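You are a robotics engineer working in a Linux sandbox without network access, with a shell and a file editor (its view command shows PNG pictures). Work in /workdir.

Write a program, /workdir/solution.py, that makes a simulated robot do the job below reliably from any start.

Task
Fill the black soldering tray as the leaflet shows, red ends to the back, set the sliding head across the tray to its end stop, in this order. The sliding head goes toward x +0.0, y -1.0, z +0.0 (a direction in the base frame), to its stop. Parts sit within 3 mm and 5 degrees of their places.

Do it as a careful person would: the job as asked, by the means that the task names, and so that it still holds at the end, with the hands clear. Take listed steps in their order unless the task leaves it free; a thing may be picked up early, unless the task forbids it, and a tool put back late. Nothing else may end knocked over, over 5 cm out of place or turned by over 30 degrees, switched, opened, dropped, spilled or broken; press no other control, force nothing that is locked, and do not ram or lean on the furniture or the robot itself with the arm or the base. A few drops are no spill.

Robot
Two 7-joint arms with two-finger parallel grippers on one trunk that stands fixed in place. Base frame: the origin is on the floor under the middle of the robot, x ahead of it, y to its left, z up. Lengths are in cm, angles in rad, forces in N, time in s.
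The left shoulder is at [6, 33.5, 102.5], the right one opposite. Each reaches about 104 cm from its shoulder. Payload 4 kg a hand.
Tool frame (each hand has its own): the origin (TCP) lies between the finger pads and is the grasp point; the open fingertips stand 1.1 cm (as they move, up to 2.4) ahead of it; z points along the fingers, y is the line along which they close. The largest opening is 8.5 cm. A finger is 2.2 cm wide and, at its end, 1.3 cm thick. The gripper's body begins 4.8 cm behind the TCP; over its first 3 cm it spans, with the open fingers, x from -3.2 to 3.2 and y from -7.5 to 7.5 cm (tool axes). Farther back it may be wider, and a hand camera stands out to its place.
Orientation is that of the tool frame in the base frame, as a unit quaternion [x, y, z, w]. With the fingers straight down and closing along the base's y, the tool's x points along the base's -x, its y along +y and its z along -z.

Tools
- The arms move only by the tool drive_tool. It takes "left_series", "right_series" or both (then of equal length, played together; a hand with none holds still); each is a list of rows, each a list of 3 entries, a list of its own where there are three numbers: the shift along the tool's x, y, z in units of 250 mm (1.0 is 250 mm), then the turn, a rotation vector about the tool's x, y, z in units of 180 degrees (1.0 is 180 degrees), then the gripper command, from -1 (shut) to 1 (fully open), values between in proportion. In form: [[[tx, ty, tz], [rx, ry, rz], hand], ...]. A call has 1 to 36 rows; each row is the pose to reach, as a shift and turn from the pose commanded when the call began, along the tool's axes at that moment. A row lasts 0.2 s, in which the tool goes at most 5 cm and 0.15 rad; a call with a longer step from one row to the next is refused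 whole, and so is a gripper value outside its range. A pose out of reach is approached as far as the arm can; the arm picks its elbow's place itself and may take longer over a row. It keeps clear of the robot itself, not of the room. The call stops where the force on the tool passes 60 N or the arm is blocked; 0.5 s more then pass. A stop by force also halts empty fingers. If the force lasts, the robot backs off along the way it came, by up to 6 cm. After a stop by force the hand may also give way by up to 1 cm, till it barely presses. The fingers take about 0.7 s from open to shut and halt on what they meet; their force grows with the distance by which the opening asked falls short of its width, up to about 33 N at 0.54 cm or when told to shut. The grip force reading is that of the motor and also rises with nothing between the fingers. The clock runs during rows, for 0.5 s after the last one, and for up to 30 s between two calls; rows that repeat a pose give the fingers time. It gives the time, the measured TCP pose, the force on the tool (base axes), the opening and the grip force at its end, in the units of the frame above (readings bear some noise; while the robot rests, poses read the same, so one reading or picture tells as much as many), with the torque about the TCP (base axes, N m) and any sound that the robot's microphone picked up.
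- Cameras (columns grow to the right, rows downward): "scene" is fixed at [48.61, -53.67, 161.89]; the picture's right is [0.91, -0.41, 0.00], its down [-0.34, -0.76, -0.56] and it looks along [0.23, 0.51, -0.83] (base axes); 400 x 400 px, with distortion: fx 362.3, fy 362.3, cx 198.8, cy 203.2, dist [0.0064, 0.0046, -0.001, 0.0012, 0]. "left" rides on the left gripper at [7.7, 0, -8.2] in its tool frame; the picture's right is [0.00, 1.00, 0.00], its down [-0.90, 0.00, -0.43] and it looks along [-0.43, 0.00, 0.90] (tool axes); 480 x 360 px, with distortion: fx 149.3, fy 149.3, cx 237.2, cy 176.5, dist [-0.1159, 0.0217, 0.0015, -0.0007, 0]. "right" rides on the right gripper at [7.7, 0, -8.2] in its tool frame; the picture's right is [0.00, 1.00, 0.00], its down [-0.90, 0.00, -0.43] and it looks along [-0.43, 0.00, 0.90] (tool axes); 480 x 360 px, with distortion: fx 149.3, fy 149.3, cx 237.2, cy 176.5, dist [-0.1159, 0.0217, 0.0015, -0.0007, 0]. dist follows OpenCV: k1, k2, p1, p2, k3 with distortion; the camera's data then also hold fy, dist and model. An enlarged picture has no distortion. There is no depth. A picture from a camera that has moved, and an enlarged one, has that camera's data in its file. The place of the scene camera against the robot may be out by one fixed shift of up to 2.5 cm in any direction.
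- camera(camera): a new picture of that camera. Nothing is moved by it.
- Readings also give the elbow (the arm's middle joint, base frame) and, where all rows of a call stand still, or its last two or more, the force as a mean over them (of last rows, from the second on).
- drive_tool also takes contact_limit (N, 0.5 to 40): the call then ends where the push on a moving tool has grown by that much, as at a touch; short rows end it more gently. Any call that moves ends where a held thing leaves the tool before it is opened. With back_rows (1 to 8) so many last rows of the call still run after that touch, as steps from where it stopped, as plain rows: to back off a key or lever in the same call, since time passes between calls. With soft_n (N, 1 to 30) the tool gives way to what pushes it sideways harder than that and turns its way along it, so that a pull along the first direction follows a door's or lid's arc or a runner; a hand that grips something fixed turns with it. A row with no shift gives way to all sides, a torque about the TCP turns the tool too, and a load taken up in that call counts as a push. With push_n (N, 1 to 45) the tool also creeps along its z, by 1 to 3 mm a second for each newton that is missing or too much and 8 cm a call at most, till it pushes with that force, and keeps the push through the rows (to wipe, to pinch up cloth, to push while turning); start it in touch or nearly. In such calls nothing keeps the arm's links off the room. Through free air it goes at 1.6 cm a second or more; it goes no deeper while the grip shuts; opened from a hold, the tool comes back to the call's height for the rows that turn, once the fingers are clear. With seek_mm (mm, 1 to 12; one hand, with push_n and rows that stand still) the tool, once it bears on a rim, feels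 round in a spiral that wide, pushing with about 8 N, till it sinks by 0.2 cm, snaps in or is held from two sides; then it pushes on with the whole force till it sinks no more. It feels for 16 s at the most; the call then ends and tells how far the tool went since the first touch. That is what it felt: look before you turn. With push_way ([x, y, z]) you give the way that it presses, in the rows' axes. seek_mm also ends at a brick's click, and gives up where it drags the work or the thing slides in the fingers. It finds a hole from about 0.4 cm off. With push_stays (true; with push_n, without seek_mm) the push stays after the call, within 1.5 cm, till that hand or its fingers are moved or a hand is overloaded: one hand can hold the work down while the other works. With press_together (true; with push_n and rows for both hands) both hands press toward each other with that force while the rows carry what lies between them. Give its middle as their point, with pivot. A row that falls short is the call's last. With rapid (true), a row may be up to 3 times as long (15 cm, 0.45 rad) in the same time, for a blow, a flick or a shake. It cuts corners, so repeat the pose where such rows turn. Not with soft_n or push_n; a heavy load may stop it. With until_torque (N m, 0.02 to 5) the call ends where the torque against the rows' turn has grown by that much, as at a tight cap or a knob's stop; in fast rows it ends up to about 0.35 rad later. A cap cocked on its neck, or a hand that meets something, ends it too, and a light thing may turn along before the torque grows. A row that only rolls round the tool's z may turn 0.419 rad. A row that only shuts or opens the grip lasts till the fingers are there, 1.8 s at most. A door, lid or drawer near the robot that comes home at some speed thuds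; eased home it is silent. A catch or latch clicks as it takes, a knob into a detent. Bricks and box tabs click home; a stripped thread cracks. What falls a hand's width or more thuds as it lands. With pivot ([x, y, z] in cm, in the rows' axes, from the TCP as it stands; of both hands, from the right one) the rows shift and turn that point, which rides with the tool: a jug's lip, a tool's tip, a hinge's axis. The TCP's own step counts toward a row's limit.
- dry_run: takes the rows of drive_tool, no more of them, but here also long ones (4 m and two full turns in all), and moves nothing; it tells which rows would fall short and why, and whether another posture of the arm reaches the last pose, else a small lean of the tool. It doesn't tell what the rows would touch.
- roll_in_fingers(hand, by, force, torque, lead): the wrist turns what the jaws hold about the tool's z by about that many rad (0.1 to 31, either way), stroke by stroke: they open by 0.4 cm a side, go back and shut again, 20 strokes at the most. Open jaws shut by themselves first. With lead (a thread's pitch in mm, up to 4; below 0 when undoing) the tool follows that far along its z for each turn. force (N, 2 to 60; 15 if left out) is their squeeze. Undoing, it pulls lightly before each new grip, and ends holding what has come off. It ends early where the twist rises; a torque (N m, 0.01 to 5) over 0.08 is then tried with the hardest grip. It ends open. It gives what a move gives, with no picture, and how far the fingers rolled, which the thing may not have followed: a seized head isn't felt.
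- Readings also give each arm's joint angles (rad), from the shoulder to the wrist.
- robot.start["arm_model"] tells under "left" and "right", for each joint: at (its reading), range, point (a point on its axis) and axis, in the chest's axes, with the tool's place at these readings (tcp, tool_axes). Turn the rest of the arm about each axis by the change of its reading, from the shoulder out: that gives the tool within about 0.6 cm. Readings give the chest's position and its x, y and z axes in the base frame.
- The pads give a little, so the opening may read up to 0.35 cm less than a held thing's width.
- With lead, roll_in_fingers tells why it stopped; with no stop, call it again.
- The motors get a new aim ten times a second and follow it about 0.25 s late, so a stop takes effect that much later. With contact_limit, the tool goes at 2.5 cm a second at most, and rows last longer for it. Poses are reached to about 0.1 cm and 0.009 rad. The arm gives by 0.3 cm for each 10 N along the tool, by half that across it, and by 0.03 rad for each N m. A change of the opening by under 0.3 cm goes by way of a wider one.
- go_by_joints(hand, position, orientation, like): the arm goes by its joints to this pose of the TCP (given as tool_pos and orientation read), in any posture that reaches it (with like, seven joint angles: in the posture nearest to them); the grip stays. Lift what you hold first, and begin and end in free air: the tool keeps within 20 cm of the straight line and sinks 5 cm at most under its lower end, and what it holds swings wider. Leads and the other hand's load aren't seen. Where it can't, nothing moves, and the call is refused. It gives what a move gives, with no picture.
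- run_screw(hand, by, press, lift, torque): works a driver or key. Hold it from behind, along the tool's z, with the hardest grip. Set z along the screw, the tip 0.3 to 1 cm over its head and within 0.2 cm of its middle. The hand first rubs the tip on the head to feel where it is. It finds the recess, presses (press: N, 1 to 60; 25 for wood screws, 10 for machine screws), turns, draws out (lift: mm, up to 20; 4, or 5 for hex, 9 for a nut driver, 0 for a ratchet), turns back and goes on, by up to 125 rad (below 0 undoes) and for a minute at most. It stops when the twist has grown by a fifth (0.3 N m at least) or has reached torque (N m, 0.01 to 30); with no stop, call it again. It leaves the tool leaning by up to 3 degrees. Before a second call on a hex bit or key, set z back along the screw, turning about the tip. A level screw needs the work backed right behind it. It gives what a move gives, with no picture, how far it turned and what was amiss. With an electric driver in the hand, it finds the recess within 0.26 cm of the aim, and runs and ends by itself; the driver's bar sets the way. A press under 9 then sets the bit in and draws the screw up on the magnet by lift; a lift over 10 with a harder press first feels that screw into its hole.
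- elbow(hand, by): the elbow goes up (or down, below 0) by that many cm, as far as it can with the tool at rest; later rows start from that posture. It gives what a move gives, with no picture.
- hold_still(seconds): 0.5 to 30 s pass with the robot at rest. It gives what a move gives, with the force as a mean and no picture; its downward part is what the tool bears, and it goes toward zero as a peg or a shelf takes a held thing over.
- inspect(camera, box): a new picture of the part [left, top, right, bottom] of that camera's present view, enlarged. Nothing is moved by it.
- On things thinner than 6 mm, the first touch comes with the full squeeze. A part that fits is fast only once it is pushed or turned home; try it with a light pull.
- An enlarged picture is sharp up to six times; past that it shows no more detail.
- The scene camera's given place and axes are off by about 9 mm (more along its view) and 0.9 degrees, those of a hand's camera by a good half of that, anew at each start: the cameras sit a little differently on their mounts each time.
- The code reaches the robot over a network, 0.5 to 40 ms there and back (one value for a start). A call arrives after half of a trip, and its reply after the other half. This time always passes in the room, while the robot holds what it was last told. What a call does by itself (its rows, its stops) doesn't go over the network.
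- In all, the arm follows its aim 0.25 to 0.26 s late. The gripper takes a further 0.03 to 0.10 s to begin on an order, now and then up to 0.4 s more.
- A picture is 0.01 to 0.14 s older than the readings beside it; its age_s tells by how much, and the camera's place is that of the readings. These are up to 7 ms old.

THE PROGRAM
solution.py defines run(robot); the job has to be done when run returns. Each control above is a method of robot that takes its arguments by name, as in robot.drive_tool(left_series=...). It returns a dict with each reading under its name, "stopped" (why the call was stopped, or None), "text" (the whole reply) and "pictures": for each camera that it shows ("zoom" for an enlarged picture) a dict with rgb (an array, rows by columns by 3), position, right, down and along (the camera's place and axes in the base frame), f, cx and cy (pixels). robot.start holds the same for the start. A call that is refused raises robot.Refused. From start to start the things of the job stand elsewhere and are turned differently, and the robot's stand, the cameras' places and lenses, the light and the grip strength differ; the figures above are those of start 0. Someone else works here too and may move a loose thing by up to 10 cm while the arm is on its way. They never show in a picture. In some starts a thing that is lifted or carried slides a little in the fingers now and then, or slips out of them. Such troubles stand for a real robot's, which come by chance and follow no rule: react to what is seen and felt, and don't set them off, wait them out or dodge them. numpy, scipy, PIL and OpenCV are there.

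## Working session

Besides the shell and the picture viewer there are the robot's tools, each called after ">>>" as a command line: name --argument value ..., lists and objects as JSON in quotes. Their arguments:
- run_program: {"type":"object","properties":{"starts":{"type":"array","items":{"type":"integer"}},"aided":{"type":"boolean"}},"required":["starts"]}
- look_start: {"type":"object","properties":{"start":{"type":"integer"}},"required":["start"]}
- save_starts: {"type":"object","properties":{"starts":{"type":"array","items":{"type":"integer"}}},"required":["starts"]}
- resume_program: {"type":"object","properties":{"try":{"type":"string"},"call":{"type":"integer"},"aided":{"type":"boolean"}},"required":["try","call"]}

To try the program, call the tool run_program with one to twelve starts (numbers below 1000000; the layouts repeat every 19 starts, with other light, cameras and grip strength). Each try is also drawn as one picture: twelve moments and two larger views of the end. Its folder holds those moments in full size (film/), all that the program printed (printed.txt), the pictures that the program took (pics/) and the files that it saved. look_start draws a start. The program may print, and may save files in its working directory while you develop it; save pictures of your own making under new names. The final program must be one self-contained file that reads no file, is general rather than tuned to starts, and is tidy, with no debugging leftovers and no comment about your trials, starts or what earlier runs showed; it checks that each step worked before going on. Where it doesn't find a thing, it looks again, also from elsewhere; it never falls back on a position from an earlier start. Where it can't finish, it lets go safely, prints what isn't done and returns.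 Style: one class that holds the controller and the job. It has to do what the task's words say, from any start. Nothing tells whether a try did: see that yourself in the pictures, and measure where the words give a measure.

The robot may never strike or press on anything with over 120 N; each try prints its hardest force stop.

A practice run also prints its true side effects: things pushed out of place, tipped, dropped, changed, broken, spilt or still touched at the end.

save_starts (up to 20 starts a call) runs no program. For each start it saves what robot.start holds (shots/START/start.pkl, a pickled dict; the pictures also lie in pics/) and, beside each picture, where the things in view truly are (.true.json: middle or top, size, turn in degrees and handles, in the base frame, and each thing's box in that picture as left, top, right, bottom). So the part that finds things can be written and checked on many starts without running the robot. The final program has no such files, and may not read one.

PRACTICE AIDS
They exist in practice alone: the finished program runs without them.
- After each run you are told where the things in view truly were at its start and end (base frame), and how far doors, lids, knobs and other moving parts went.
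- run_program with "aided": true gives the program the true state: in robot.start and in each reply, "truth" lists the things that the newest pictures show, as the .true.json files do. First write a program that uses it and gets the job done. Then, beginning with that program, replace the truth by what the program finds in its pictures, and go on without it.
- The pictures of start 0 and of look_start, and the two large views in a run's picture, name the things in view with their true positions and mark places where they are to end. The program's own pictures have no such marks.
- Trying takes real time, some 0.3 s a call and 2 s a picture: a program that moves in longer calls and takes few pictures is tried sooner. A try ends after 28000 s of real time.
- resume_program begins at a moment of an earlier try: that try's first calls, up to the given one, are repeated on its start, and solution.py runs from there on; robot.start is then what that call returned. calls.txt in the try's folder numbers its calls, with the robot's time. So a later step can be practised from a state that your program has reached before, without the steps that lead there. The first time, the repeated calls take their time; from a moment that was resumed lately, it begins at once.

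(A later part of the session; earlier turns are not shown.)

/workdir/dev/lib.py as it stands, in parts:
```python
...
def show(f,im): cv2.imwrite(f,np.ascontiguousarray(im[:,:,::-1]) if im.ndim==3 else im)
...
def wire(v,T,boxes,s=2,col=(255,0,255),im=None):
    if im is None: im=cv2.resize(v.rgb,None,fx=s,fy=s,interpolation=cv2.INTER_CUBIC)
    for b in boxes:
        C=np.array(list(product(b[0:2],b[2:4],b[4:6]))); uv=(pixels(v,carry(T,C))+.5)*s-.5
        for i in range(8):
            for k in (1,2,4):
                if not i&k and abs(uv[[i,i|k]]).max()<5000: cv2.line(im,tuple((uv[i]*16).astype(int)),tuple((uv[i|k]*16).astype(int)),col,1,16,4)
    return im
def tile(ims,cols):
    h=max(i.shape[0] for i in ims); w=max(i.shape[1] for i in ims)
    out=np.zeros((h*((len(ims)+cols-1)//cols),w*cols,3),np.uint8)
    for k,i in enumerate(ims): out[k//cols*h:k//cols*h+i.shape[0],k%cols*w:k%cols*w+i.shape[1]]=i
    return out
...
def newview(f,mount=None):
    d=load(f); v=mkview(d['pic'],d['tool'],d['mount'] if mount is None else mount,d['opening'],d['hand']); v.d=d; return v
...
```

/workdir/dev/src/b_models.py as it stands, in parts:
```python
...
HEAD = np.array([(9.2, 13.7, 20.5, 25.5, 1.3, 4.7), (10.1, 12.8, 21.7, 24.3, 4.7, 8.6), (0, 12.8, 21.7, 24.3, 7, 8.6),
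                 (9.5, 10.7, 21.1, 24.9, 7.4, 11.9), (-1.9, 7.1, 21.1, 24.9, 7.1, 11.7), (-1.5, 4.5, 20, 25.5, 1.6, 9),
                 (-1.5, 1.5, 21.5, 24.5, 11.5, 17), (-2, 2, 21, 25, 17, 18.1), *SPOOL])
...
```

```bash
cd /workdir; cat dev/src/d_robot.py
```

```text
# ---------------------------------------------------------------- the job

class Mishap(Exception):
    """A step did not go as planned."""


class TrayJob:
    POSTURE = [0.3, 0.5, -0.1, 1.4, 0.0, 1.1, -0.3]
    ABOVE, HOVER = (0, 0, 4.2), (0, 0, 3.4)
    SPOTS = [(-14, 8), (-14, 28), (-14, -10), (0, 35), (17, 27), (0, -32), (0, 8), (0, -8), (-14, -30),
             (14, 40), (14, -36), (-6, 46), (-4, -44)]

    def __init__(self, robot):
        self.robot = robot
        self.state = robot.start
        self.lens = {hand: robot.start["pictures"][hand] for hand in HANDS}
        self.mount = {hand: MOUNT for hand in HANDS}
        self.tool = {hand: self.reading(hand) for hand in HANDS}
        self.averaged = {hand: 1 for hand in HANDS}
        self.asked = {hand: FULL_OPENING for hand in HANDS}
        self.hand = "left"
        self.tray = self.held = self.sought = None
        self.ground, self.searches = GROUND, 0
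        self.loose, self.vacated, self.failed = [], [], []
        self.slots = [Record(model=model, pose=pose, filled=False) for model, pose in
                      [(PANEL, flat((ROWS[0], y, -.32))) for y in COLUMNS]
                      + [(PANEL, flat((ROWS[1], y, -.32))) for y in COLUMNS[::-1]]
                      + [(LINK, flat((0, y, .53), 90)) for y in COLUMNS]
                      + [(BAR, flat((x, 0, .43), 90)) for x in ROWS]]

    # ------------------------------------------------------------ plain moves of the working hand

    def reading(self, hand):
        return frame(self.state[f"{hand}_tool_pos"], Rotation.from_quat(self.state[f"{hand}_orientation"]).as_rotvec())

    def here(self):
        return self.tool[self.hand]

    def opening(self):
        return float(np.clip(self.state[f"{self.hand}_gripper_width"], 0, FULL_OPENING))

    def arrive(self, aim):
        """Take in a move's result. The arm is steadier than its readings, so they only nudge the known pose."""
        hand, reading = self.hand, self.reading(self.hand)
        arrived = not self.state["stopped"] and distance(reading, aim) < .7 and angle(reading, aim) < 3
        self.averaged[hand] = min(self.averaged[hand] + 1, 15) if arrived else 1
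        nudge = twist(inv(aim) @ reading) / self.averaged[hand]
        self.tool[hand] = aim @ frame(nudge[:3], nudge[3:])
        if self.held and self.opening() < self.held.width - .55:
            self.held = None
            raise Mishap("a part slipped out of the fingers")
        return arrived

    def command(self, control, **arguments):
        try:
            return getattr(self.robot, control)(**arguments)
        except self.robot.Refused as refusal:
            raise Mishap(f"the robot refused a call ({refusal})") from refusal

    def drive(self, poses, **options):
        """Drive through some poses, one row each; tells whether the tool got to the last."""
        grip = 2 * self.asked[self.hand] / FULL_OPENING - 1
        for first in range(0, len(poses), 36):
            batch = poses[first:first + 36]
            steps = [twist(inv(self.here()) @ pose) for pose in batch]
            rows = [[(step[:3] / 25).tolist(), (step[3:] / np.pi).tolist(), grip] for step in steps]
            self.state = self.command("drive_tool", **{f"{self.hand}_series": rows}, **options)
            if not self.arrive(batch[-1]):
                return False
        return True

    def move(self, goal):
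        return self.drive(between(self.hand, self.here(), goal) + [goal])

    def feel(self, legs, force, wobble=0.0, soft=30):
        """Creep along some legs, each a goal and a step, until something is touched; gives the distance left.

        The arm follows its rows most exactly in the soft mode, by default so stiff that it does not give way.
        """
        poses = [self.here()]
        for goal, step in legs:
            start = poses[-1]
            way = twist(inv(start) @ goal)
            count = int(max(norm(way[:3]) / step, norm(way[3:]) / .05)) + 1
            poses += [start @ frame(way[:3] * k / count, way[3:] * k / count) for k in range(1, count + 1)]
        for k in range(2, count):
            poses[-k] = shifted(poses[-k], wobble * np.array([np.cos(k), np.sin(k), 0]))
        self.drive(poses[1:], contact_limit=force, soft_n=soft)
        return float((self.here() - goal)[:3, 3] @ unit((start - goal)[:3, 3]))

    def set_opening(self, opening):
        self.asked[self.hand] = opening
        self.drive([self.here()])

    def home_pose(self):
        return leaning((46, 35 * SIDE[self.hand], 105), 0, 10)

    def untwist(self):
        """Bring the arm into the posture from which it works."""
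        goal = self.home_pose()
        self.state = self.command("go_by_joints", hand=self.hand, position=goal[:3, 3].tolist(), like=self.POSTURE,
                                  orientation=Rotation.from_matrix(goal[:3, :3]).as_quat().tolist())
        self.arrive(goal)

    def use(self, hand):
        """Make a hand the working one, once the other is out of the way."""
        if hand != self.hand:
            self.travel(self.home_pose())
            self.hand = hand

    # ------------------------------------------------------------ travelling

    def room(self, tool, boxes, opening=None):
        """How far the hand, with what it holds, stays from some boxes in the tray's frame."""
        points = gripper_skin(round(opening or max(self.opening(), self.asked[self.hand]), 1))
        if self.held and not opening:
            points = np.vstack([points, carry(self.held.hold, skin(self.held.model.bounds, 1))])
        return gap(carry(inv(self.tray) @ tool, points), boxes)

    def is_free(self, start, goal, tight):
        """Whether a straight way keeps clear of things; near some tight places, it need only be no tighter."""
        longest = max(REACH, stretch(self.hand, start), stretch(self.hand, goal)) + .01
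        return all(stretch(self.hand, pose) < longest
                   and self.room(pose, CLUTTER) > min(1, *(room - .2 + .08 * distance(pose, end) for end, room in tight))
                   for pose in between(self.hand, start, goal, 1.5))

    def stations(self, pose):
        """Places by way of which the hand may come to a pose or leave it."""
        side, (x, y, z) = SIDE[self.hand], self.on_tray(pose)
        shifts = [(0, 0, 2), (0, 0, 5), (0, 0, 10), (-3, 0, 16), (-5, 0, 24), (0, 5 * side, 0), (0, 10 * side, 1)]
        shifts += [(front - x, aside - y, max(0, 4.5 - z)) for front in (-9.5, -13) for aside in (y, 14, 34 * side)]
        places = [shifted(pose, shift) for shift in shifts] + [pose @ frame((0, 0, -back)) for back in (8, 16, 24)]
        return [place for place in places if stretch(self.hand, place) < REACH + .3 and self.room(place, CLUTTER) > .8]

    def route(self, goal):
        """Tool poses along the shortest and lowest way found that keeps clear of the machine."""
        start = self.here()
        tight = [(end, self.room(end, CLUTTER)) for end in (start, goal)]
        places = [start, goal, *self.stations(start), *self.stations(goal)]
        queue, reached = [(0, 0, [0])], set()
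        while queue:
            _, length, way = heappop(queue)
            last = places[way[-1]]
            if way[-1] in reached or reached and not self.is_free(places[way[-2]], last, tight):
                continue
            if last is goal:
                return [pose for a, b in zip(way, way[1:]) for pose in between(self.hand, places[a], places[b])] + [goal]
            reached.add(way[-1])
            for k, place in enumerate(places):
                further = length + 3 + norm((place - last)[:3, 3] * (1, 1, 3 if self.held else 1))
                heappush(queue, (further + distance(place, goal), further, way + [k]))
        raise Mishap("there is no clear way for the hand")

    def withdraw(self):
        """Feel the way up into the open, if the hand is down among things."""
        if self.room(self.here(), CLUTTER) < 1:
            places = [shifted(self.here(), (0, 0, 3.8)), self.here() @ frame((0, 0, -4.5))]
            self.feel([(max(places, key=lambda place: min(1, self.room(place, MACHINE))), .5)], 12)

    def travel(self, goal):
        """Go to a pose; an arm that gets stuck on the way is brought back into its usual posture first."""
        if self.drive(self.route(goal)):
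            return
        self.withdraw()
        self.drive(self.route(shifted(self.here(), (self.home_pose() - self.here())[:3, 3])))
        if distance(self.here(), self.home_pose()) < 8:
            self.untwist()
        if not self.drive(self.route(goal)):
            raise Mishap("the arm did not get through")

    # ------------------------------------------------------------ looking

    def look(self, point, radius):
        """An enlarged picture of the surroundings of a point."""
        lens, tool = self.lens[self.hand], self.here()
        world = inv(tool @ self.mount[self.hand])
        x, y, depth = carry(world, point)
        off = np.array([x, y]) / depth
        squeeze = 1 + lens["dist"][0] * (off @ off) + lens["dist"][1] * (off @ off) ** 2
        size = np.array(lens["rgb"].shape[1::-1])
        half = size / size[1] * np.clip(lens["f"] * np.arctan(radius / depth), 27, size[1] / 2 - 1)
        middle = np.clip((lens["cx"], lens["cy"]) + lens["f"] * off * squeeze, half, size - half)
        box = [int(side) for side in (*(middle - half), *(middle + half))]
        picture = self.command("inspect", camera=self.hand, box=box)["pictures"]["zoom"]
        rgb = cv2.GaussianBlur(picture["rgb"].astype(np.float32), (0, 0), .7)
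        screens = [(tool, gripper_boxes(self.opening()))] + ([] if self.tray is None else [(self.tray, MACHINE)])
        return Record(image=np.log(rgb + 20), hsv=cv2.cvtColor(rgb.astype(np.uint8), cv2.COLOR_RGB2HSV),
                      focus=picture["f"], centre=np.array([picture["cx"], picture["cy"]]), world=world,
                      eye=inv(world)[:3, 3], tool=tool, screens=screens)

    def viewpoints(self, point, away, leans=(20, 30, 40, 50), yaws=(0, -30, 30, -60, 60, -90)):
        """Tool poses from which the camera sees a point from so far away."""
        sight = carry(MOUNT, away * unit(np.array([0, -.12, 1])))
        for lean, yaw in product(leans, yaws):
            pose = leaning((0, 0, 0), yaw * SIDE[self.hand], lean)
            pose[:3, 3] = point - carry(pose, sight)
            eye, aim = carry(inv(self.tray), [(pose @ MOUNT)[:3, 3], point])
            if (stretch(self.hand, pose) < REACH - .8 and self.room(pose, CLUTTER) > 1.2
                    and not crosses(eye, aim[None], grown(MACHINE, .8))[0]):
                yield pose

    def find_fingertips(self):
        """The pose of the point between the open fingertips, in the camera's frame."""
        best = Record(quality=0)
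        for x, y in ((62, 38), (56, 44), (66, 30), (58, 22)):
            self.move(leaning((x, y * SIDE[self.hand], 104), 0, 28))
            model, tips = pads_model(self.opening()), self.here() @ frame((0, 0, fingertip(self.opening())))
            view = self.look(carry(tips, (0, 0, -.7)), 5.5)
            view.screens = []
            tips, _ = sweep(view, model, [tips @ frame((0, 0, z)) for z in np.arange(-2, 2.1, .2)], 1.5, .1)
            tips, quality = fit([view], model, tips, (1, 1, 1, .003, .003, .03), (.25, .12, .06))
            self.note("pads", quality, twist(inv(view.tool) @ tips))
            if quality > best.quality:
                best = Record(quality=quality, pose=view.world @ tips)
            if quality > .8:
                break
        if best.quality < .5:
            raise Mishap("the camera does not show the fingers")
        return best.pose

    def find_tray(self):
        """Search the bench for the tray, from one place after another."""
        for x, y in ((52, 8), (52, -5), (58, 25), (45, 12)):
            self.move(leaning((x, y * SIDE[self.hand], 104), 0, 25))
            guess = flat((x + 18, 0, 76))
            view = self.look(guess[:3, 3], 35)
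            pose, _ = sweep(view, TRAY.border, [guess @ flat(yaw=yaw) for yaw in range(-15, 16, 5)], 22, .6)
            pose, quality = fit([view], TRAY.border, pose, (3, 3, 3, .005, .005, .1), (1.5, 1, .5, .3))
            self.note("tray", quality, twist(pose))
            if quality > .55:
                return pose
        raise Mishap("the tray is not to be found")

    def calibrate(self):
        """Work out how the camera sits on the hand, and where the tray stands, from views of fingers and tray."""
        side, sightings = SIDE[self.hand], []
        tips, tips_on_tool = self.find_fingertips(), np.array([0, 0, fingertip(self.opening())])
        first = self.mount[self.hand] = shifted(MOUNT, tips_on_tool - (MOUNT @ tips)[:3, 3])
        if self.tray is None:
            self.tray = self.find_tray()
        for place, yaw, lean in (((-6, 3, 11), 0, 20), ((-1, 2, 11), -90, 22), ((-6, 2, 11), -170, 5),
                                 ((-8, 6, 9), -30, 30), ((-5, 4, 10), 45, 12)):
            self.travel(leaning(carry(self.tray, np.multiply(place, (1, side, 1))), yaw * side, lean))
            view = self.look(self.tray[:3, 3], 15)
            pose, _ = sweep(view, TRAY, [shifted(self.tray, (0, 0, z)) for z in (0, -.4, .4, -.8, .8)], 1.6, .2)
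            pose, quality = fit([view], TRAY, pose, (1, 1, 1, .01, .01, .03), (.3, .2, .12, .06))
            self.note("sighting", quality, twist(pose))
            if quality > .5:
                sightings.append((view.tool, view.world @ pose))
            if len(sightings) == 4:
                break
        if len(sightings) < 3:
            raise Mishap("the tray is not seen well enough")

        def unpack(x):
            return first @ frame(x[:3], x[3:6]), flat(x[6:9], x[9])

        def misses(x):
            mount, tray = unpack(x)
            seen = [twist(inv(tray) @ tool @ mount @ pose) * (1, 1, 1, 15, 15, 30) for tool, pose in sightings]
            fingers = twist(mount @ tips)
            return np.concatenate([*seen, 3 * (fingers[:3] - tips_on_tool), [fingers[3:] @ (-18, 0, 24)]])

        result = least_squares(misses, np.r_[np.zeros(6), self.tray[:3, 3], 0], loss="soft_l1", f_scale=.1)
        self.mount[self.hand], self.tray = unpack(result.x)
        self.note("calib", self.hand, result.x, np.sqrt((result.fun[:-4].reshape(-1, 6) ** 2).mean(0)), len(sightings), result.fun[-4:])
```

```bash
cd /workdir; cat dev/src/e_job.py
```

```text
    # ------------------------------------------------------------ finding loose parts

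    def on_tray(self, pose):
        """A pose's position in the tray's frame."""
        return carry(inv(self.tray), pose[:3, 3])

    def known(self, model):
        return [part for part in self.loose if part.model is model]

    def forget(self, parts):
        self.loose = [part for part in self.loose if all(part is not other for other in parts)]

    def notice(self, view, model):
        """Take a closer look at each patch in a view that may be an unknown part of some kind."""
        height = self.tray[2, 3] + BENCH + 1.3
        marks = [carry(self.tray, (7.15, y, -.36)) for y in COLUMNS if model is PANEL]
        for place, yaw in patches(view, model.patch, height):
            poses = [part.pose for part in self.known(model)]
            poses += [self.tray @ slot.pose for slot in self.slots if slot.filled and slot.model is model]
            spots = [pixels(view, point) for point in marks + [carry(pose, model.patch.centre) for pose in poses]]
            if any(norm(on_level(view, spot, height)[0] - place) < .8 for spot in spots):
                continue
            pose, quality = identify(self.look(place, 3 + model.bounds[1]), model, place, yaw)
            x, y, z = self.on_tray(pose)
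            self.note("identify", model.name, quality, twist(pose))
            if quality > .65 and x < 32 and BENCH - .5 < z < 6 and all(distance(pose, other) > 1 for other in poses):
                self.loose.append(Record(model=model, pose=self.grounded(view, model, pose), examined=False))

    def grounded(self, view, model, pose):
        """A pose moved along the line of sight onto the bench, if the part seems to stand there."""
        level = self.tray[2, 3] + BENCH - model.bounds[4]
        place = on_level(view, pixels(view, pose[:3, 3]), level)[0]
        apart = gap(carry(inv(self.tray), [place - (0, 0, .5)]), self.ground[1:]) > .5
        standing = model is not PANEL and apart and pose[2, 2] > .99 and abs(pose[2, 3] - level) < 1
        return shifted(pose, .75 * (place - pose[:3, 3])) if standing else pose

    def examine(self, part):
        """Settle from several slanting views how a tumbled link lies; one view often leaves that open."""
        point, views = part.pose[:3, 3], []
        self.forget([part])
        self.use("left" if self.on_tray(part.pose)[1] > -5 else "right")
        self.asked[self.hand] = FULL_OPENING
        for yaw in (0, -50, -100, 50, -150):
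            pose = next(self.viewpoints(point, 17, (-5, 10, 25, 45), (yaw,)), None)
            if pose is not None and len(views) < 3:
                self.travel(pose)
                views.append(self.look(point, 4))
        pose, quality = reconcile(views, part.model, point)
        self.note("EXAMINE", quality, len(views), pose[:3, 3], "tilt", np.degrees(np.arccos(pose[2, 2])))
        if quality > .62:
            self.loose.append(Record(model=part.model, pose=pose, examined=True))

    def survey(self, model, count, variant):
        """Look over so many places, from the likeliest on, until all parts of one kind are accounted for."""
        wanted = sum(slot.model is model and not slot.filled for slot in self.slots)
        away = 28 + .42 * model.bounds[1]
        for spot in sorted(self.SPOTS, key=lambda spot: norm(spot - self.on_tray(self.sought)[:2]))[:count]:
            if len(self.known(model)) >= wanted:
                return
            self.use("left" if spot[1] > 0 else "right")
            point = carry(self.tray, (*spot, BENCH))
            poses = list(islice(self.viewpoints(point, away), 2 * variant + 1))
            if poses:
                self.asked[self.hand] = FULL_OPENING
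                self.travel(poses[-1])
                self.notice(self.look(point, away - 12.5), model)

    def map_rack(self):
        """Note where the rack stands, from the panels that lie on it."""
        places = [self.on_tray(part.pose) for part in self.known(PANEL)]
        self.ground = np.vstack([GROUND, *(RACK + np.repeat((x, y, -.85), 2) for x, y, z in places if x < -10 and z > -1.4)])

    # ------------------------------------------------------------ choosing a part and a grasp

    def wrist_turn(self, hand, start, goal):
        return np.degrees(abs(attitude(hand, goal) - attitude(hand, start))[2])

    def placing(self, hand, start, slot, hold, width):
        """The nearest pose, in the tray's frame, in which a part that is held in some way can be set into a slot."""
        targets = [slot.pose @ flat(yaw=turn) for turn in slot.model.turns]
        for target in sorted(targets, key=lambda target: self.wrist_turn(hand, start, self.tray @ target @ inv(hold))):
            tool = self.tray @ target @ inv(hold)
            if (tool[2, 2] < -.55 and tool[2, 0] > -.4 and reaches(hand, shifted(tool, self.ABOVE))
                    and self.room(tool, MACHINE, width) > 1 and self.room(tool, TRAY.boxes, width) > .08
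                    and self.room(tool, GROUND, width) > -.15):
                return target
        return None

    def carrying(self, hand, tool, slot, grasp):
        """What it costs to bring a part from a grasp into a slot, with a fresh grasp on the way if need be."""
        hold = pinched(inv(grasp.tool))
        target = self.placing(hand, tool, slot, hold, grasp.width)
        if target is None:
            _, tilt, fall = set_down(frame(), slot.model, hold, grasp.width)
            return 4 + tilt / 10 + 2 * fall
        return self.wrist_turn(hand, tool, self.tray @ target @ inv(hold)) / 150

    def leeway(self, tool, opening, part):
        """How far the open hand stays from everything but the part that it is after."""
        points = carry(tool, gripper_skin(opening))
        others = [(other.pose, other.model.boxes) for other in self.loose if other is not part]
        others += [(self.tray @ slot.pose, slot.model.boxes) for slot in self.slots if slot.filled]
        others = [other for other in others if distance(other[0], tool) < 7 + other[1].max()]
        return min(gap(carry(inv(pose), points), boxes) for pose, boxes in [(self.tray, FIXTURES), *others])

    def way_out(self, hand, tool, grasp, part):
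        """The roomiest straight way from a grasp up into the open, and the room along it."""
        back, aside = -tool[:3, 2], np.array([0, SIDE[hand], 0])
        ways = [4.2 * unit(way) for way in (part.pose[:3, :3] @ grasp.up, back, back + (.4, 0, 0), back + .4 * aside)]
        rooms = [min(.9, *(self.leeway(shifted(tool, way * share), grasp.opening, part) for share in (.15, .3, .5, .75, 1)))
                 if way[2] > 2 and reaches(hand, shifted(tool, way)) else -9 for way in ways]
        return ways[np.argmax(rooms)], max(rooms)

    def plan(self, slot, parts, hands=HANDS):
        """The best part for a slot, and the hand and grasp with which to take it."""
        best = Record(cost=40, part=None)
        for part, hand in product(parts, hands):
            middle = self.on_tray(part.pose)
            base = (norm(middle - slot.pose[:3, 3]) / 25 + .5 * (hand != self.hand) + 6 * (norm(middle[:2] / (11, 18), np.inf) > 1)
                    + max(0, -SIDE[hand] * middle[1]) / 10 + max(0, -SIDE[hand] * slot.pose[1, 3]) / 10)
            ways = part.model.grasps + (tumbled_grasps(part.pose) if is_tumbled(part) else [])
            for grasp in sorted(ways, key=lambda grasp: grasp.cost):
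                cost, tool = base + grasp.cost, part.pose @ grasp.tool
                if cost > best.cost:
                    break
                if not reaches(hand, tool) or tool[2, 2] > -.55 or self.room(tool, self.ground, grasp.width) < -.12:
                    continue
                room = self.leeway(tool, grasp.opening, part)
                cost += sum(4 for other in self.failed if distance(tool, other) < 1 and angle(tool, other) < 12)
                cost += 3 * max(0, -tool[2, 0] - .2)
                if cost + crowding(room) < best.cost:
                    cost += self.carrying(hand, tool, slot, grasp)
                if cost + crowding(room) < best.cost:
                    way, room_out = self.way_out(hand, tool, grasp, part)
                    cost += crowding(min(room, room_out))
                    if cost < best.cost:
                        best = Record(cost=cost, part=part, hand=hand, grasp=grasp, way=way, room=min(room, room_out))
        return best if best.part else None

    # ------------------------------------------------------------ picking up

    def sight(self, part):
        """A part's pose as seen from close by, or None if it is no longer there."""
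        model, view = part.model, self.look(part.pose[:3, 3], 3.5 + .8 * part.model.bounds[1])
        guesses = [part.pose @ flat(yaw=turn) for turn in np.arange(-2, 3) * 5 / model.bounds[1]]
        pose, quality = locate(view, model, guesses, 1.0, (.5, .5, .3, .02, .02, .2))
        self.note("sight", quality, twist(inv(part.pose) @ pose))
        if quality < (.5 if part.examined else .78):
            part.examined = False
            for place, yaw in patches(view, model.patch, part.pose[2, 3]):
                if norm(place - carry(part.pose, model.patch.centre)) < 1.2:
                    pose, quality = max((pose, quality), identify(view, model, place, yaw), key=lambda find: find[1])
                    self.note("resight", quality, twist(inv(part.pose) @ pose))
        return self.grounded(view, model, pose) if quality > .5 else None

    def pick(self, plan):
        """Take a part up, unless it turns out to lie elsewhere than thought."""
        part, grasp = plan.part, plan.grasp
        self.note("PLAN", plan.hand, part.model.name, part.pose[:3, 3], "cost", plan.cost, "room", plan.room, "att", np.degrees(attitude(plan.hand, part.pose @ grasp.tool)).round(), grasp.width, grasp.opening, plan.way)
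        self.use(plan.hand)
        self.asked[self.hand] = grasp.opening
        self.failed.append(part.pose @ grasp.tool)
        self.sought = part.pose
        self.travel(shifted(part.pose @ grasp.tool, plan.way))
        pose = self.sight(part)
        if pose is None:
            self.forget([part])
            raise Mishap(f"a {part.model.name} is not where it was")
        moved, part.pose = distance(pose, part.pose) > .7 or angle(pose, part.pose) > 12, pose
        if moved:
            part.examined = False
            self.failed.pop()
            return
        tool = pose @ grasp.tool
        legs = [(shifted(tool, .85 * plan.way), .4), (shifted(tool, .45 * plan.way), .4), (tool, .18)]
        if self.feel(legs, 4) < 1.3 * grasp.bite:
            self.set_opening(0)
        self.forget([part])
        if self.asked[self.hand] == 0 and abs(self.opening() - grasp.width + .05) < .3:
            self.held = Record(model=part.model, width=grasp.width, hold=pinched(inv(self.here()) @ pose))
            self.failed.pop()
            self.vacated.append(part)
        else:
            self.set_opening(grasp.opening)
        self.feel([(shifted(tool, plan.way), .5)], 12)
        if not self.held:
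            raise Mishap(f"a {part.model.name} could not be gripped")

    # ------------------------------------------------------------ setting down

    def look_at_slot(self, slot, pose):
        """A view of a part at or over its slot, and the tray's pose as that view shows it."""
        model = slot.model
        point = pose[:3, 3] + (0, 0, -1)
        if model is BAR:
            point = point + 6 * np.sign(self.here()[:3, 0] @ pose[:3, 0]) * pose[:3, 0]
        view = self.look(point, 4 + .55 * model.bounds[1])
        screens = [(pose, model.bounds[None])]
        screens += [(self.tray @ other.pose, other.model.bounds[None]) for other in self.slots if other.filled]
        tray, quality = locate(view, TRAY, [self.tray], .4, (.3, .3, .2, .0005, .0005, .02), screens)
        self.note("local tray", quality, twist(inv(self.tray) @ tray))
        return view, tray if quality > .5 else self.tray

    def check_hold(self, view):
        """Measure how the part sits in the fingers; tells whether it could be made out."""
        model, hold = self.held.model, self.held.hold
        edges, ways = model.gripped or model, [unit(np.cross(view.tool[:3, 1], (0, 0, 1)))]
        across, reach = abs(hold[1, :3]) > .7, min(.6, .2 * model.bounds[1])
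        spread = np.r_[np.where(across, .1, (reach, reach, reach / 4)), np.where(across, .03, .01)]
        pose, quality = locate(view, edges, [view.tool @ hold], reach, spread, ways=ways)
        self.note("hold", quality, twist(inv(view.tool @ hold) @ pose), twist(inv(view.tool) @ pose)[:3])
        if quality < .85:
            slips = [shifted(view.tool @ hold @ frame(turn=tilt * hold[1, :3]), (0, 0, -drop))
                     for drop, tilt in product(np.arange(-1, 7) * .17, np.arange(-4, 5) * model.swing)]
            slid, fitting = locate(view, edges, slips, reach, spread * (1, 1, 2, 2, 2, 1), ways=ways)
            self.note("wide hold", fitting, twist(inv(view.tool @ hold) @ slid))
            if fitting > max(.65, quality + .08):
                pose, quality = slid, fitting
        if quality > .55:
            self.held.hold = inv(view.tool) @ pose
        return quality > .55

    def let_go(self):
        """Open the fingers wider than any of the part, and draw them off it."""
        span = np.ptp(carry(self.held.hold, skin(self.held.model.bounds, np.inf))[:, 1])
        self.held = None
        self.set_opening(span + .45)
        self.feel([(shifted(self.here(), (0, 0, 3.8)), .5)], 12)

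    def line_up(self, slot):
        """Bring the held part over its slot; gives the tool pose that will seat it, or None if there is none."""
        tray, looked_from = self.tray, None
        for _ in range(5):
            target = self.placing(self.hand, self.here(), slot, self.held.hold, self.held.width)
            if target is None:
                break
            tool = tray @ target @ inv(self.held.hold)
            hover = shifted(tool, self.HOVER)
            if looked_from is not None and distance(looked_from, hover) < .7 and angle(looked_from, hover) < 3:
                return tool
            if distance(self.here(), hover) > 1.5 or angle(self.here(), hover) > 10:
                self.travel(shifted(tool, self.ABOVE))
            self.feel([(hover, .5)], 4)
            view, tray = self.look_at_slot(slot, self.here() @ self.held.hold)
            if not self.check_hold(view):
                break
            looked_from = view.tool
        return None

    def insert(self, slot):
        """Lower the held part into its slot, wobbling it if it catches; tells whether it went in."""
        aside = self.tray[:3, 0] * .2 * np.sign(slot.pose[0, 3]) * (slot.model is PANEL)
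        for wobble in (0, .1, .15, .1):
            tool = self.line_up(slot)
            if tool is None:
                break
            legs = [(shifted(tool, aside + (0, 0, 2.3)), .4)]
            if slot.model is PANEL:
                legs += [(shifted(tool, aside + (0, 0, .9)), .25), (shifted(tool, (0, 0, .65)), .15)]
            left = self.feel(legs + [(shifted(tool, (0, 0, -.12)), .06 if wobble else .11)], 8 if wobble else 5, wobble)
            self.note("INSERT", slot.model.name, "wobble", wobble, "left", left)
            if left < .35:
                self.let_go()
                return True
            self.feel([(shifted(self.here(), (0, 0, 3.5 - left)), .5)], 12)
        return False

    def put_aside(self):
        """Set the held part down on a free place, as nearly upright as the hand can, to take it afresh."""
        model, hand, hold = self.held.model, self.hand, self.held.hold
        places = [part.pose for part in self.vacated if part.model is model and part.pose[2, 2] > .998
                  and norm(self.on_tray(part.pose)[:2] / (9, 30), np.inf) > 1 and self.on_tray(part.pose)[0] < 10]
        places += [self.tray @ flat((x, SIDE[hand] * y, BENCH - model.bounds[4]), yaw)
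                   for x, y, yaw in product((6, 0, -5), (33, 37), (0, 90))]
        tools = [set_down(place @ flat(yaw=yaw), model, hold, self.held.width)[0] for place, yaw in product(places, (0, 180))]
        for tool in sorted(tools, key=lambda tool: distance(tool, self.here()) + self.wrist_turn(hand, self.here(), tool) / 8):
            corners = carry(tool @ hold, skin(model.bounds, 1))
            if (reaches(hand, shifted(tool, self.ABOVE)) and self.leeway(tool, round(self.held.width + 1.5, 1), None) > 1
                    and self.room(tool, self.ground, self.held.width) > -.15 and gap(carry(inv(self.tray), corners), MACHINE) > 1
                    and all(gap(carry(inv(part.pose), corners), part.model.boxes) > 2 for part in self.loose)):
                break
        else:
            raise Mishap("there is no free place on the bench")
        self.note("ASIDE", (tool @ hold)[:3, 3], "tilt", np.degrees(np.arccos((tool @ hold)[2, 2])), "att", np.degrees(attitude(hand, tool)).round())
        self.travel(shifted(tool, self.ABOVE))
        self.feel([(shifted(tool, (0, 0, 1.5)), .4), (shifted(tool, (0, 0, -.8)), .12)], 3)
        self.sought = self.here() @ hold
        self.let_go()

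    def looks_seated(self, slot):
        """Whether the hand's camera shows a part lying true in a slot."""
        view, tray = self.look_at_slot(slot, self.tray @ slot.pose)
        pose, quality = locate(view, slot.model, [tray @ slot.pose], .4, (.3, .3, .1, .03, .03, .1))
        off, corners = inv(tray @ slot.pose) @ pose, skin(slot.model.bounds, np.inf)
        worst = norm(carry(off, corners) - corners, axis=1).max()
        self.note("SEATED", slot.model.name, quality, worst, twist(off))
        return quality > .6 and worst < .33 and abs(twist(off)[5]) < np.radians(4)

    def is_seated(self, slot):
        """Check a slot from where the hand is and, in doubt, from better places."""
        if self.looks_seated(slot):
            return True
        self.asked[self.hand] = FULL_OPENING
        for pose in islice(self.viewpoints((self.tray @ slot.pose)[:3, 3], 17 + slot.model.bounds[1]), 0, 4, 3):
            self.travel(pose)
            if self.looks_seated(slot):
                return True
        return False

    def fetch(self, slot, attempt):
        """Look for parts that suit a slot, as far as need be, and take one up."""
        model = slot.model
        if not self.known(model):
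            self.survey(model, len(self.SPOTS), self.searches % 3)
            self.searches += 1
        elif attempt:
            self.survey(model, 2, 0)
        if self.ground is GROUND:
            self.map_rack()
        for part in self.known(model):
            if is_tumbled(part) and not part.examined:
                self.examine(part)
        plan = self.plan(slot, self.known(model))
        if plan is None:
            self.forget(self.known(model))
        else:
            self.pick(plan)

    def fill(self, slot):
        """Get a part into a slot, starting over after any mishap."""
        self.sought, self.searches = self.tray @ flat((*slot.model.usual, 0)), 0
        for attempt in range(16):
            try:
                if not self.held:
                    self.fetch(slot, attempt)
                if self.held and self.insert(slot):
                    self.sought = self.here()
                    slot.filled = self.is_seated(slot)
                elif self.held:
                    self.put_aside()
            except Mishap as mishap:
                self.note("MISHAP", mishap)
                self.sought = self.here()
                self.withdraw()
            if slot.filled:
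                return
        raise Mishap(f"a {slot.model.name} would not go into its place")

    def fill_all(self, model):
        """Fill the slots for one kind of part, and look them over once more before they get covered."""
        slots = [slot for slot in self.slots if slot.model is model]
        for _ in range(3):
            for slot in slots:
                if not slot.filled:
                    self.fill(slot)
            self.asked[self.hand] = FULL_OPENING
            self.travel(next(self.viewpoints(self.tray[:3, 3], 24)))
            for slot in slots:
                slot.filled = self.is_seated(slot)
            if all(slot.filled for slot in slots):
                return
        raise Mishap(f"a {model.name} does not stay in its place")

    # ------------------------------------------------------------ the head

    def handle_grip(self, along):
        return self.tray @ leaning((0, along, 17.2), -30, 30)

    def find_head(self, likely):
        """How far along the rail the head stands; it is looked for from above, at the likeliest place first."""
        for along in sorted(range(HEAD_STOP, HEAD_START + 1, 8), key=lambda along: abs(along - likely)):
            self.move(shifted(self.handle_grip(likely if abs(along - likely) <= 4 else along), (-3, 0, 7)))
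            guess = self.tray @ flat((0, along, 0))
            view = self.look(carry(guess, (0, 0, 18)), 8)
            view.screens = view.screens[:1]
            pose, quality = locate(view, HANDLE, [guess], 6, (.3, .5, .2, .001, .001, .001), ways=[self.tray[:3, 1]])
            self.note("HEAD", quality, self.on_tray(pose))
            if quality > .55:
                return self.on_tray(pose)[1]
        raise Mishap("the head is not to be found")

    def slide_head(self):
        """Take the head by its handle and ease it along the rail to its stop."""
        self.use("left")
        self.asked[self.hand] = FULL_OPENING
        self.travel(shifted(self.handle_grip(HEAD_START), (-3, 0, 7)))
        along = self.find_head(HEAD_START)
        for _ in range(4):
            self.move(shifted(self.handle_grip(along), (-3, 0, 7)))
            if self.feel([(self.handle_grip(along), .5)], 6) < .5:
                self.set_opening(0)
            felt_stop = False
            if 2.4 < self.opening() < 4.5:
                self.feel([(self.handle_grip(min(along, HEAD_STOP + 1)), .5)], 25, soft=10)
                felt_stop = self.feel([(self.handle_grip(HEAD_STOP - 1.2), .1)], 10, soft=10) > .3
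            self.set_opening(FULL_OPENING)
            self.move(shifted(self.here(), (-3, 0, 7)))
            along = self.find_head(self.on_tray(self.here())[1])
            if felt_stop and along < HEAD_STOP + .6:
                self.move(self.home_pose())
                return
        raise Mishap("the head did not get to its stop")

    # ------------------------------------------------------------ the whole job

    def give_up(self):
        """Set down whatever is held, and take the hand away."""
        for step in (self.withdraw, lambda: self.held and self.put_aside(), lambda: self.travel(self.home_pose())):
            try:
                step()
            except Mishap as mishap:
                print(f"While clearing up, {mishap}.")

    def run(self):
        try:
            for self.hand in HANDS:
                self.untwist()
            for hand in HANDS[::-1]:
                self.use(hand)
                self.calibrate()
            for model in (PANEL, LINK, BAR):
                self.fill_all(model)
            self.slide_head()
            print("Done: the tray is filled and the head stands at its stop.")
        except Mishap as mishap:
            missing = [slot.model.name for slot in self.slots if not slot.filled]
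            print(f"Not done: {mishap}. Parts not in place: {', '.join(missing) or 'none'}. The head is not at its stop.")
            if self.tray is not None:
                self.give_up()
```

```bash
cd /workdir; cat dev/tail.py; echo ------; cat dev/t_full.py; echo ------; cat dev/t_x.py; echo -----; cat dev/lib.py; echo ------; cat /tmp/w/ed.py; cat dev/lg.sh; cat /tmp/w/k4.py; ls runs | tail -5
```

```text
import pickle as _pickle
_log=open('log.txt','w',buffering=1)
def log(*a): print(*a,file=_log)
np.set_printoptions(suppress=True,precision=3,linewidth=190)
class Spy:
    def __init__(s,robot):
        s.robot=robot; s.start=robot.start; s.Refused=robot.Refused; s.n=0; s.truth=None; s.t=0
    def __getattr__(s,name):
        f=getattr(s.robot,name)
        def g(**k):
            try: r=f(**k)
            except s.Refused as e:
                log('REFUSED',name,e); raise
            s.n+=1; s.last=r; s.t=r.get('time',s.t)
            if r.get('truth') is not None: s.truth=r['truth']
            if name not in('inspect','camera'):
                h='left' if 'left_series' in k or k.get('hand')=='left' else 'right'
                o={a:b for a,b in k.items() if 'series' not in a and a not in('hand','position','orientation','like')}
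                if h+'_tool_pos' in r:
                    log(f"  [{s.n}] t={r['time']:.1f} {name[:5]} {h[0]} n={len(k.get(h+'_series',[]))} p={r[h+'_tool_pos']} F={r[h+'_ft_force']} w={r[h+'_gripper_width']} g={r[h+'_grasp_force']} q={np.round(r[h+'_joint angles'],1).tolist()} {o or ''} {(r['stopped'] or '')[:100]}")
                t=r['text']
                extra=[l for l in t.split('\n') if not any(l.startswith(p) for p in ('time','left_','right_','chest','left joints allow','right joints allow','stops so far'))]
                if extra and any(x.strip() for x in extra) and 'changed by as much' not in t: log('     TEXT',' | '.join(extra)[:400])
            return r
        return g
class Dev(TrayJob):
    k=0
    def note(s,*a): log('#',*[round(float(x),3) if isinstance(x,(float,np.floating)) else x for x in a])
    def look(s,point,radius):
        v=super().look(point,radius); s.k+=1; v.k=s.k; hand=s.hand
        pic=s.robot.last['pictures']['zoom']
        import sys
        who=sys._getframe(1).f_code.co_name; who2=sys._getframe(2).f_code.co_name
        _pickle.dump(dict(pic=pic,tool=v.tool,mount=s.mount[hand],opening=s.opening(),hand=hand,tray=s.tray,truth=s.robot.truth,who=who,who2=who2,point=point,filled=[x.filled for x in s.slots],hold=None if not s.held else (s.held.model.name,s.held.hold)),open(f'v{s.k:03d}.pkl','wb'))
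        log(f'  [{s.robot.n}] look {s.k} {who} {hand} {np.round(point,1)} r={radius:.1f}')
        if s.robot.truth and who in('sight','look_at_slot','put_aside'):
            near=[t for t in s.robot.truth if 'yaw' in t and any(n in t['name'] for n in('solar','link','bar'))]
            if near:
                t=min(near,key=lambda t:norm(np.array(t['centre'])-point)); log('   truth',t['name'][-5:],t['centre'],t['yaw'],t['tilt'])
        return v
    def fill(s,slot):
        pass
        s.save(); log('# FILL',s.slots.index(slot) if 0 else [x is slot for x in s.slots].index(True),slot.model.name,'call',s.robot.n,'t',s.robot.t)
        return super().fill(slot)
    def save(s):
        d={k:getattr(s,k) for k in('mount','tool','averaged','asked','hand','tray','ground','failed')}
        d['filled']=[x.filled for x in s.slots]
        for k in('loose','vacated'): d[k]=[(p.model.name,p.pose) for p in getattr(s,k)]
        d['lens']={h:{k:(v if k!='rgb' else v[:,:,:1]*0) for k,v in s.lens[h].items()} for h in HANDS}
        _pickle.dump(d,open(f'state{s.robot.n}.pkl','wb'))
    @classmethod
    def resume(cls,robot,f):
        d=_pickle.load(open(f,'rb')); n=int(f.split('state')[-1][:-4])
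        spy=Spy(robot); spy.n=n; spy.start=dict(robot.start,pictures=d['lens']); s=cls(spy)
        M=dict(panel=PANEL,link=LINK,bar=BAR)
        for k in('mount','tool','averaged','asked','hand','tray','ground','failed'): setattr(s,k,d[k])
        for k in('loose','vacated'): setattr(s,k,[Record(model=M[a],pose=b,examined=False) for a,b in d[k]])
        for x,y in zip(s.slots,d['filled']): x.filled=y
        return s
------
def run(robot):
    j=Dev(Spy(robot))
    try: j.run()
    except Mishap as e: print('NOT DONE',e); log('NOT DONE',e)
------
def run(robot):
    j=Dev(Spy(robot))
    for j.hand in HANDS: j.untwist()
    for hand in HANDS[::-1]:
        j.use(hand); j.calibrate()
    j.travel(j.home_pose())
    for yaw,op in ((90,2.4),(45,2.4),(0,2.4),(-90,2.4),(0,0)):
        j.hand='left'; j.asked['left']=op; j.move(leaning((58,4,98),yaw,0)); L=j.here()
        j.hand='right'; j.asked['right']=8.5; j.move(leaning((58,-20,100),90,80)); j.look(carry(L,(0,0,-7)),10)
        _pickle.dump((L,j.state['left_gripper_width']),open(f'L{j.k}.pkl','wb'))
    j.move(j.home_pose()); j.hand='left'
    try: j.slide_head()
    except Mishap as e: log('NOT DONE',e)
-----
import glob,pickle,sys,os,time
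exec(''.join(open(_f).read() for _f in sorted(glob.glob('/workdir/dev/src/[a-y]_*.py'))))
np.set_printoptions(suppress=True,precision=3,linewidth=170)
def load(f): return pickle.load(open(f,'rb'))
def show(f,im): cv2.imwrite(f,np.ascontiguousarray(im[:,:,::-1]) if im.ndim==3 else im)
def mkview(pic,tool,mount,opening,hand=None):
    T=tool@mount
    return Record(rgb=pic['rgb'],hsv=cv2.cvtColor(cv2.GaussianBlur(pic['rgb'],(0,0),.7),cv2.COLOR_RGB2HSV),image=np.log(cv2.GaussianBlur(pic['rgb'].astype(np.float32),(0,0),.7)+20),focus=pic['f'],centre=np.array([pic['cx'],pic['cy']]),world=inv(T),eye=T[:3,3],tool=tool,screens=[(tool,gripper_boxes(opening))],opening=opening,hand=hand)
def oldview(f,mount=None):
    d=load(f); h=d['hand']; r=d['read']
    tool=frame(r[h+'_tool_pos'],Rotation.from_quat(r[h+'_orientation']).as_rotvec())
    return mkview(d['pic'],tool,MOUNT if mount is None else mount,r[h+'_gripper_width'],h)
def overlay(v,P,s=2,col=(255,0,255),im=None,r=20):
    if im is None: im=cv2.resize(v.rgb,None,fx=s,fy=s,interpolation=cv2.INTER_CUBIC)
    for u,w in (pixels(v,P)+.5)*s-.5:
        if abs(u)<5000 and abs(w)<5000: cv2.circle(im,(int(u*16),int(w*16)),r,col,-1,16,4)
    return im
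def draw(v,model,T,s=2,col=(255,0,255),im=None,screens=()):
    e,n=shown_edges(v,model,T,screens); return overlay(v,carry(T,e[:,:3]),s,col,im)
def wire(v,T,boxes,s=2,col=(255,0,255),im=None):
    if im is None: im=cv2.resize(v.rgb,None,fx=s,fy=s,interpolation=cv2.INTER_CUBIC)
    for b in boxes:
        C=np.array(list(product(b[0:2],b[2:4],b[4:6]))); uv=(pixels(v,carry(T,C))+.5)*s-.5
        for i in range(8):
            for k in (1,2,4):
                if not i&k and abs(uv[[i,i|k]]).max()<5000: cv2.line(im,tuple((uv[i]*16).astype(int)),tuple((uv[i|k]*16).astype(int)),col,1,16,4)
    return im
def tile(ims,cols):
    h=max(i.shape[0] for i in ims); w=max(i.shape[1] for i in ims)
    out=np.zeros((h*((len(ims)+cols-1)//cols),w*cols,3),np.uint8)
    for k,i in enumerate(ims): out[k//cols*h:k//cols*h+i.shape[0],k%cols*w:k%cols*w+i.shape[1]]=i
    return out
def yaw(T): return np.degrees(np.arctan2(T[1,0],T[0,0]))
def ortho(v,T,x0,x1,y0,y1,res=0.02,step=1):
    X,Y=np.meshgrid(np.arange(x1,x0,-res),np.arange(y1,y0,-res),indexing='ij')
    uv=pixels(v,carry(T,np.stack([X,Y,0*X],-1))).astype(np.float32)
    im=cv2.remap(v.rgb,uv[...,0],uv[...,1],cv2.INTER_CUBIC)
    xs=np.arange(np.floor(x1/step)*step,x0,-step); ys=np.arange(np.floor(y1/step)*step,y0,-step)
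    for x in xs:
        r=int(round((x1-x)/res)); cv2.putText(im,f'{x:g}',(2,r+4),0,0.35,(255,0,255))
        for y in ys: cv2.circle(im,(int(round((y1-y)/res)),r),1,(255,0,255),-1)
    for y in ys: cv2.putText(im,f'{y:g}',(int(round((y1-y)/res))-6,12),0,0.35,(255,0,255))
    return im
def newview(f,mount=None):
    d=load(f); v=mkview(d['pic'],d['tool'],d['mount'] if mount is None else mount,d['opening'],d['hand']); v.d=d; return v
def status(v,model,P,s,screens=()):
    im=cv2.resize(v.rgb,None,fx=s,fy=s,interpolation=cv2.INTER_CUBIC)
    e,n=shown_edges(v,model,P,screens); overlay(v,carry(P,e[:,:3]),s,(255,0,255),im)
    f=find_edges(v,model,P,.06,screens)
    miss=((pixels(v,carry(P,f.points))-f.spots)*f.normals).sum(1)/f.slack
    for (u,w),m in zip((f.spots+.5)*s-.5,miss): cv2.circle(im,(int(u*16),int(w*16)),20,(0,255,0) if abs(m)<1 else (0,255,255),-1,16,4)
    return im
------
import sys
def sub(f,a,b,n=1):
    p='/workdir/dev/src/'+f; s=open(p).read()
    assert s.count(a)>=1,(f,a)
    assert n!=1 or s.count(a)==1,(f,a,s.count(a))
    open(p,'w').write(s.replace(a,b))
def between(f,a,b,new):
    p='/workdir/dev/src/'+f; s=open(p).read()
    i=s.index(a); j=s.index(b,i) if b else len(s)
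    open(p,'w').write(s[:i]+new+s[j:])
#!/bin/bash
# lg.sh run-folder : notes only
grep -E '^#|truth|TEXT|REFUSED|NOT DONE|look' /workdir/runs/$1/log.txt | cut -c1-${2:-150}
exec(open('/workdir/dev/lib.py').read())
T=flat((70.5,-2,76.38))
links=[(18.7,21.7,36),(18.8,25.2,-11),(22.5,21.5,-8),(16.8,26.5,-13),(23.3,26.6,18),(18.7,26.4,36),(22.4,24.7,-21),(16.1,26.9,1),(20,25.1,-10),(17.8,29.8,-17),(15.9,30.9,23),(14.1,31.6,16)]
def rooms(x,y,yw,G,M):
    P=flat((x,y,BENCH+.7),yw); res=[]
    for g in G:
        t=P@g.tool
        if not reaches('left',T@t) or t[2,2]>-.55: continue
        if gap(carry(t,gripper_skin(g.width)),GROUND)<-.12: continue
        sk=carry(t,gripper_skin(g.opening)); r=gap(sk,M)
        res.append((r,g,t,sk))
    res.sort(key=lambda r:-r[0]); out=[]
    for r,g,t,sk in res[:25]:
        back=-t[:3,2]; ro=max(min(gap(sk+4.2*unit(w)*s,M) for s in(.15,.3,.5,.75,1)) for w in(np.array((0,0,1.)),back,back+(.4,0,0),back+(0,.4,0)))
        out.append((round(min(r,ro),2),g.width,g.opening,np.degrees(attitude('left',T@t)).round().tolist()))
    return max(out) if out else None
if __name__=='__main__':
  for l in links:
    print(l,*[rooms(*l,LINK.grasps,np.vstack([RAIL,HEAD-(0,0,s,s,0,0),MACHINE[-1]]))[:1 if s else 4] for s in (0,3,5,7,9)])
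022_start1
023_start6
024_start0
024_start6
025_start6
```

View /workdir/start0/pics/000_scene.png

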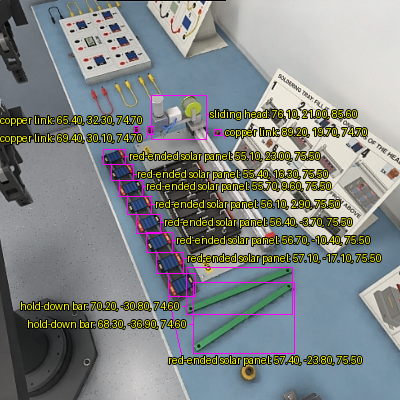

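```bash
cd /workdir; ls runs/025_start6 runs/025_start6/pics | head -80; dev/lg.sh 025_start6 | tail -22
```

```text
runs/025_start6:
L12.pkl
L13.pkl
L14.pkl
L15.pkl
L16.pkl
calls.txt
film
film.png
log.txt
pics
printed.txt
solution.py
v001.pkl
v002.pkl
v003.pkl
v004.pkl
v005.pkl
v006.pkl
v007.pkl
v008.pkl
v009.pkl
v010.pkl
v011.pkl
v012.pkl
v013.pkl
v014.pkl
v015.pkl
v016.pkl
v017.pkl
v018.pkl
v019.pkl
v020.pkl
v021.pkl
v022.pkl

runs/025_start6/pics:
000_left.json
000_left.png
000_right.json
000_right.png
000_scene.json
000_scene.png
006_zoom.json
006_zoom.png
009_zoom.json
009_zoom.png
011_zoom.json
011_zoom.png
014_zoom.json
014_zoom.png
017_zoom.json
017_zoom.png
020_zoom.json
020_zoom.png
024_zoom.json
024_zoom.png
026_zoom.json
026_zoom.png
029_zoom.json
029_zoom.png
032_zoom.json
032_zoom.png
035_zoom.json
035_zoom.png
041_zoom.json
041_zoom.png
044_zoom.json
044_zoom.png
048_zoom.json
048_zoom.png
052_zoom.json
052_zoom.png
056_zoom.json
056_zoom.png
061_zoom.json
061_zoom.png
063_zoom.json
063_zoom.png
066_zoom.json
# sighting 1.0 [70.649 -1.98  76.345  0.004 -0.005 -0.004]
  [25] look 11 calibrate left [70.6 -2.  76.3] r=15.0
# sighting 0.932 [70.52  -1.902 76.241  0.004  0.004 -0.006]
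# calib left [-0.048  0.076 -0.022  0.007  0.003 -0.006 70.583 -1.919 76.253  0.09 ] [0.016 0.02  0.054 0.042 0.03  0.045] 4 [ 0.017  0.012  0.005 -0.
  [29] look 12 run right [ 58.   4. 105.] r=10.0
  [32] look 13 run right [ 58.   4. 105.] r=10.0
  [35] look 14 run right [ 58.   4. 105.] r=10.0
  [38] look 15 run right [ 58.   4. 105.] r=10.0
  [41] look 16 run right [ 58.   4. 105.] r=10.0
  [45] look 17 find_head left [70.5 20.1 94.3] r=8.0
# HEAD 0.175 [ 0.016 16.248 -0.132]
  [47] look 18 find_head left [70.6 12.1 94.3] r=8.0
# HEAD 0.2 [ 0.335 15.685  0.136]
  [49] look 19 find_head left [70.6  4.1 94.3] r=8.0
# HEAD 0.207 [ 0.292 11.242 -0.001]
  [51] look 20 find_head left [70.6 -3.9 94.3] r=8.0
# HEAD 0.15 [ 0.226 -5.771  0.149]
  [53] look 21 find_head left [ 70.6 -11.9  94.3] r=8.0
# HEAD 0.15 [  0.212 -14.986  -0.162]
  [55] look 22 find_head left [ 70.6 -19.9  94.3] r=8.0
# HEAD 0.2 [ -0.022 -19.14    0.068]
NOT DONE the head is not to be found
```

```bash
cd /workdir; cat > /tmp/w/h1.py <<'E'
exec(open('/workdir/dev/lib.py').read())
ims=[]
for k in (17,18):
    v=newview(f'/workdir/runs/025_start6/v{k:03d}.pkl'); T=v.d['tray']
    im=wire(v,T,HEAD,1.5); ims.append(im); print(v.rgb.shape)
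show('/tmp/w/o.png',tile(ims,2))
E
python3 /tmp/w/h1.py
```

```text
(358, 480, 3)
(358, 480, 3)
```

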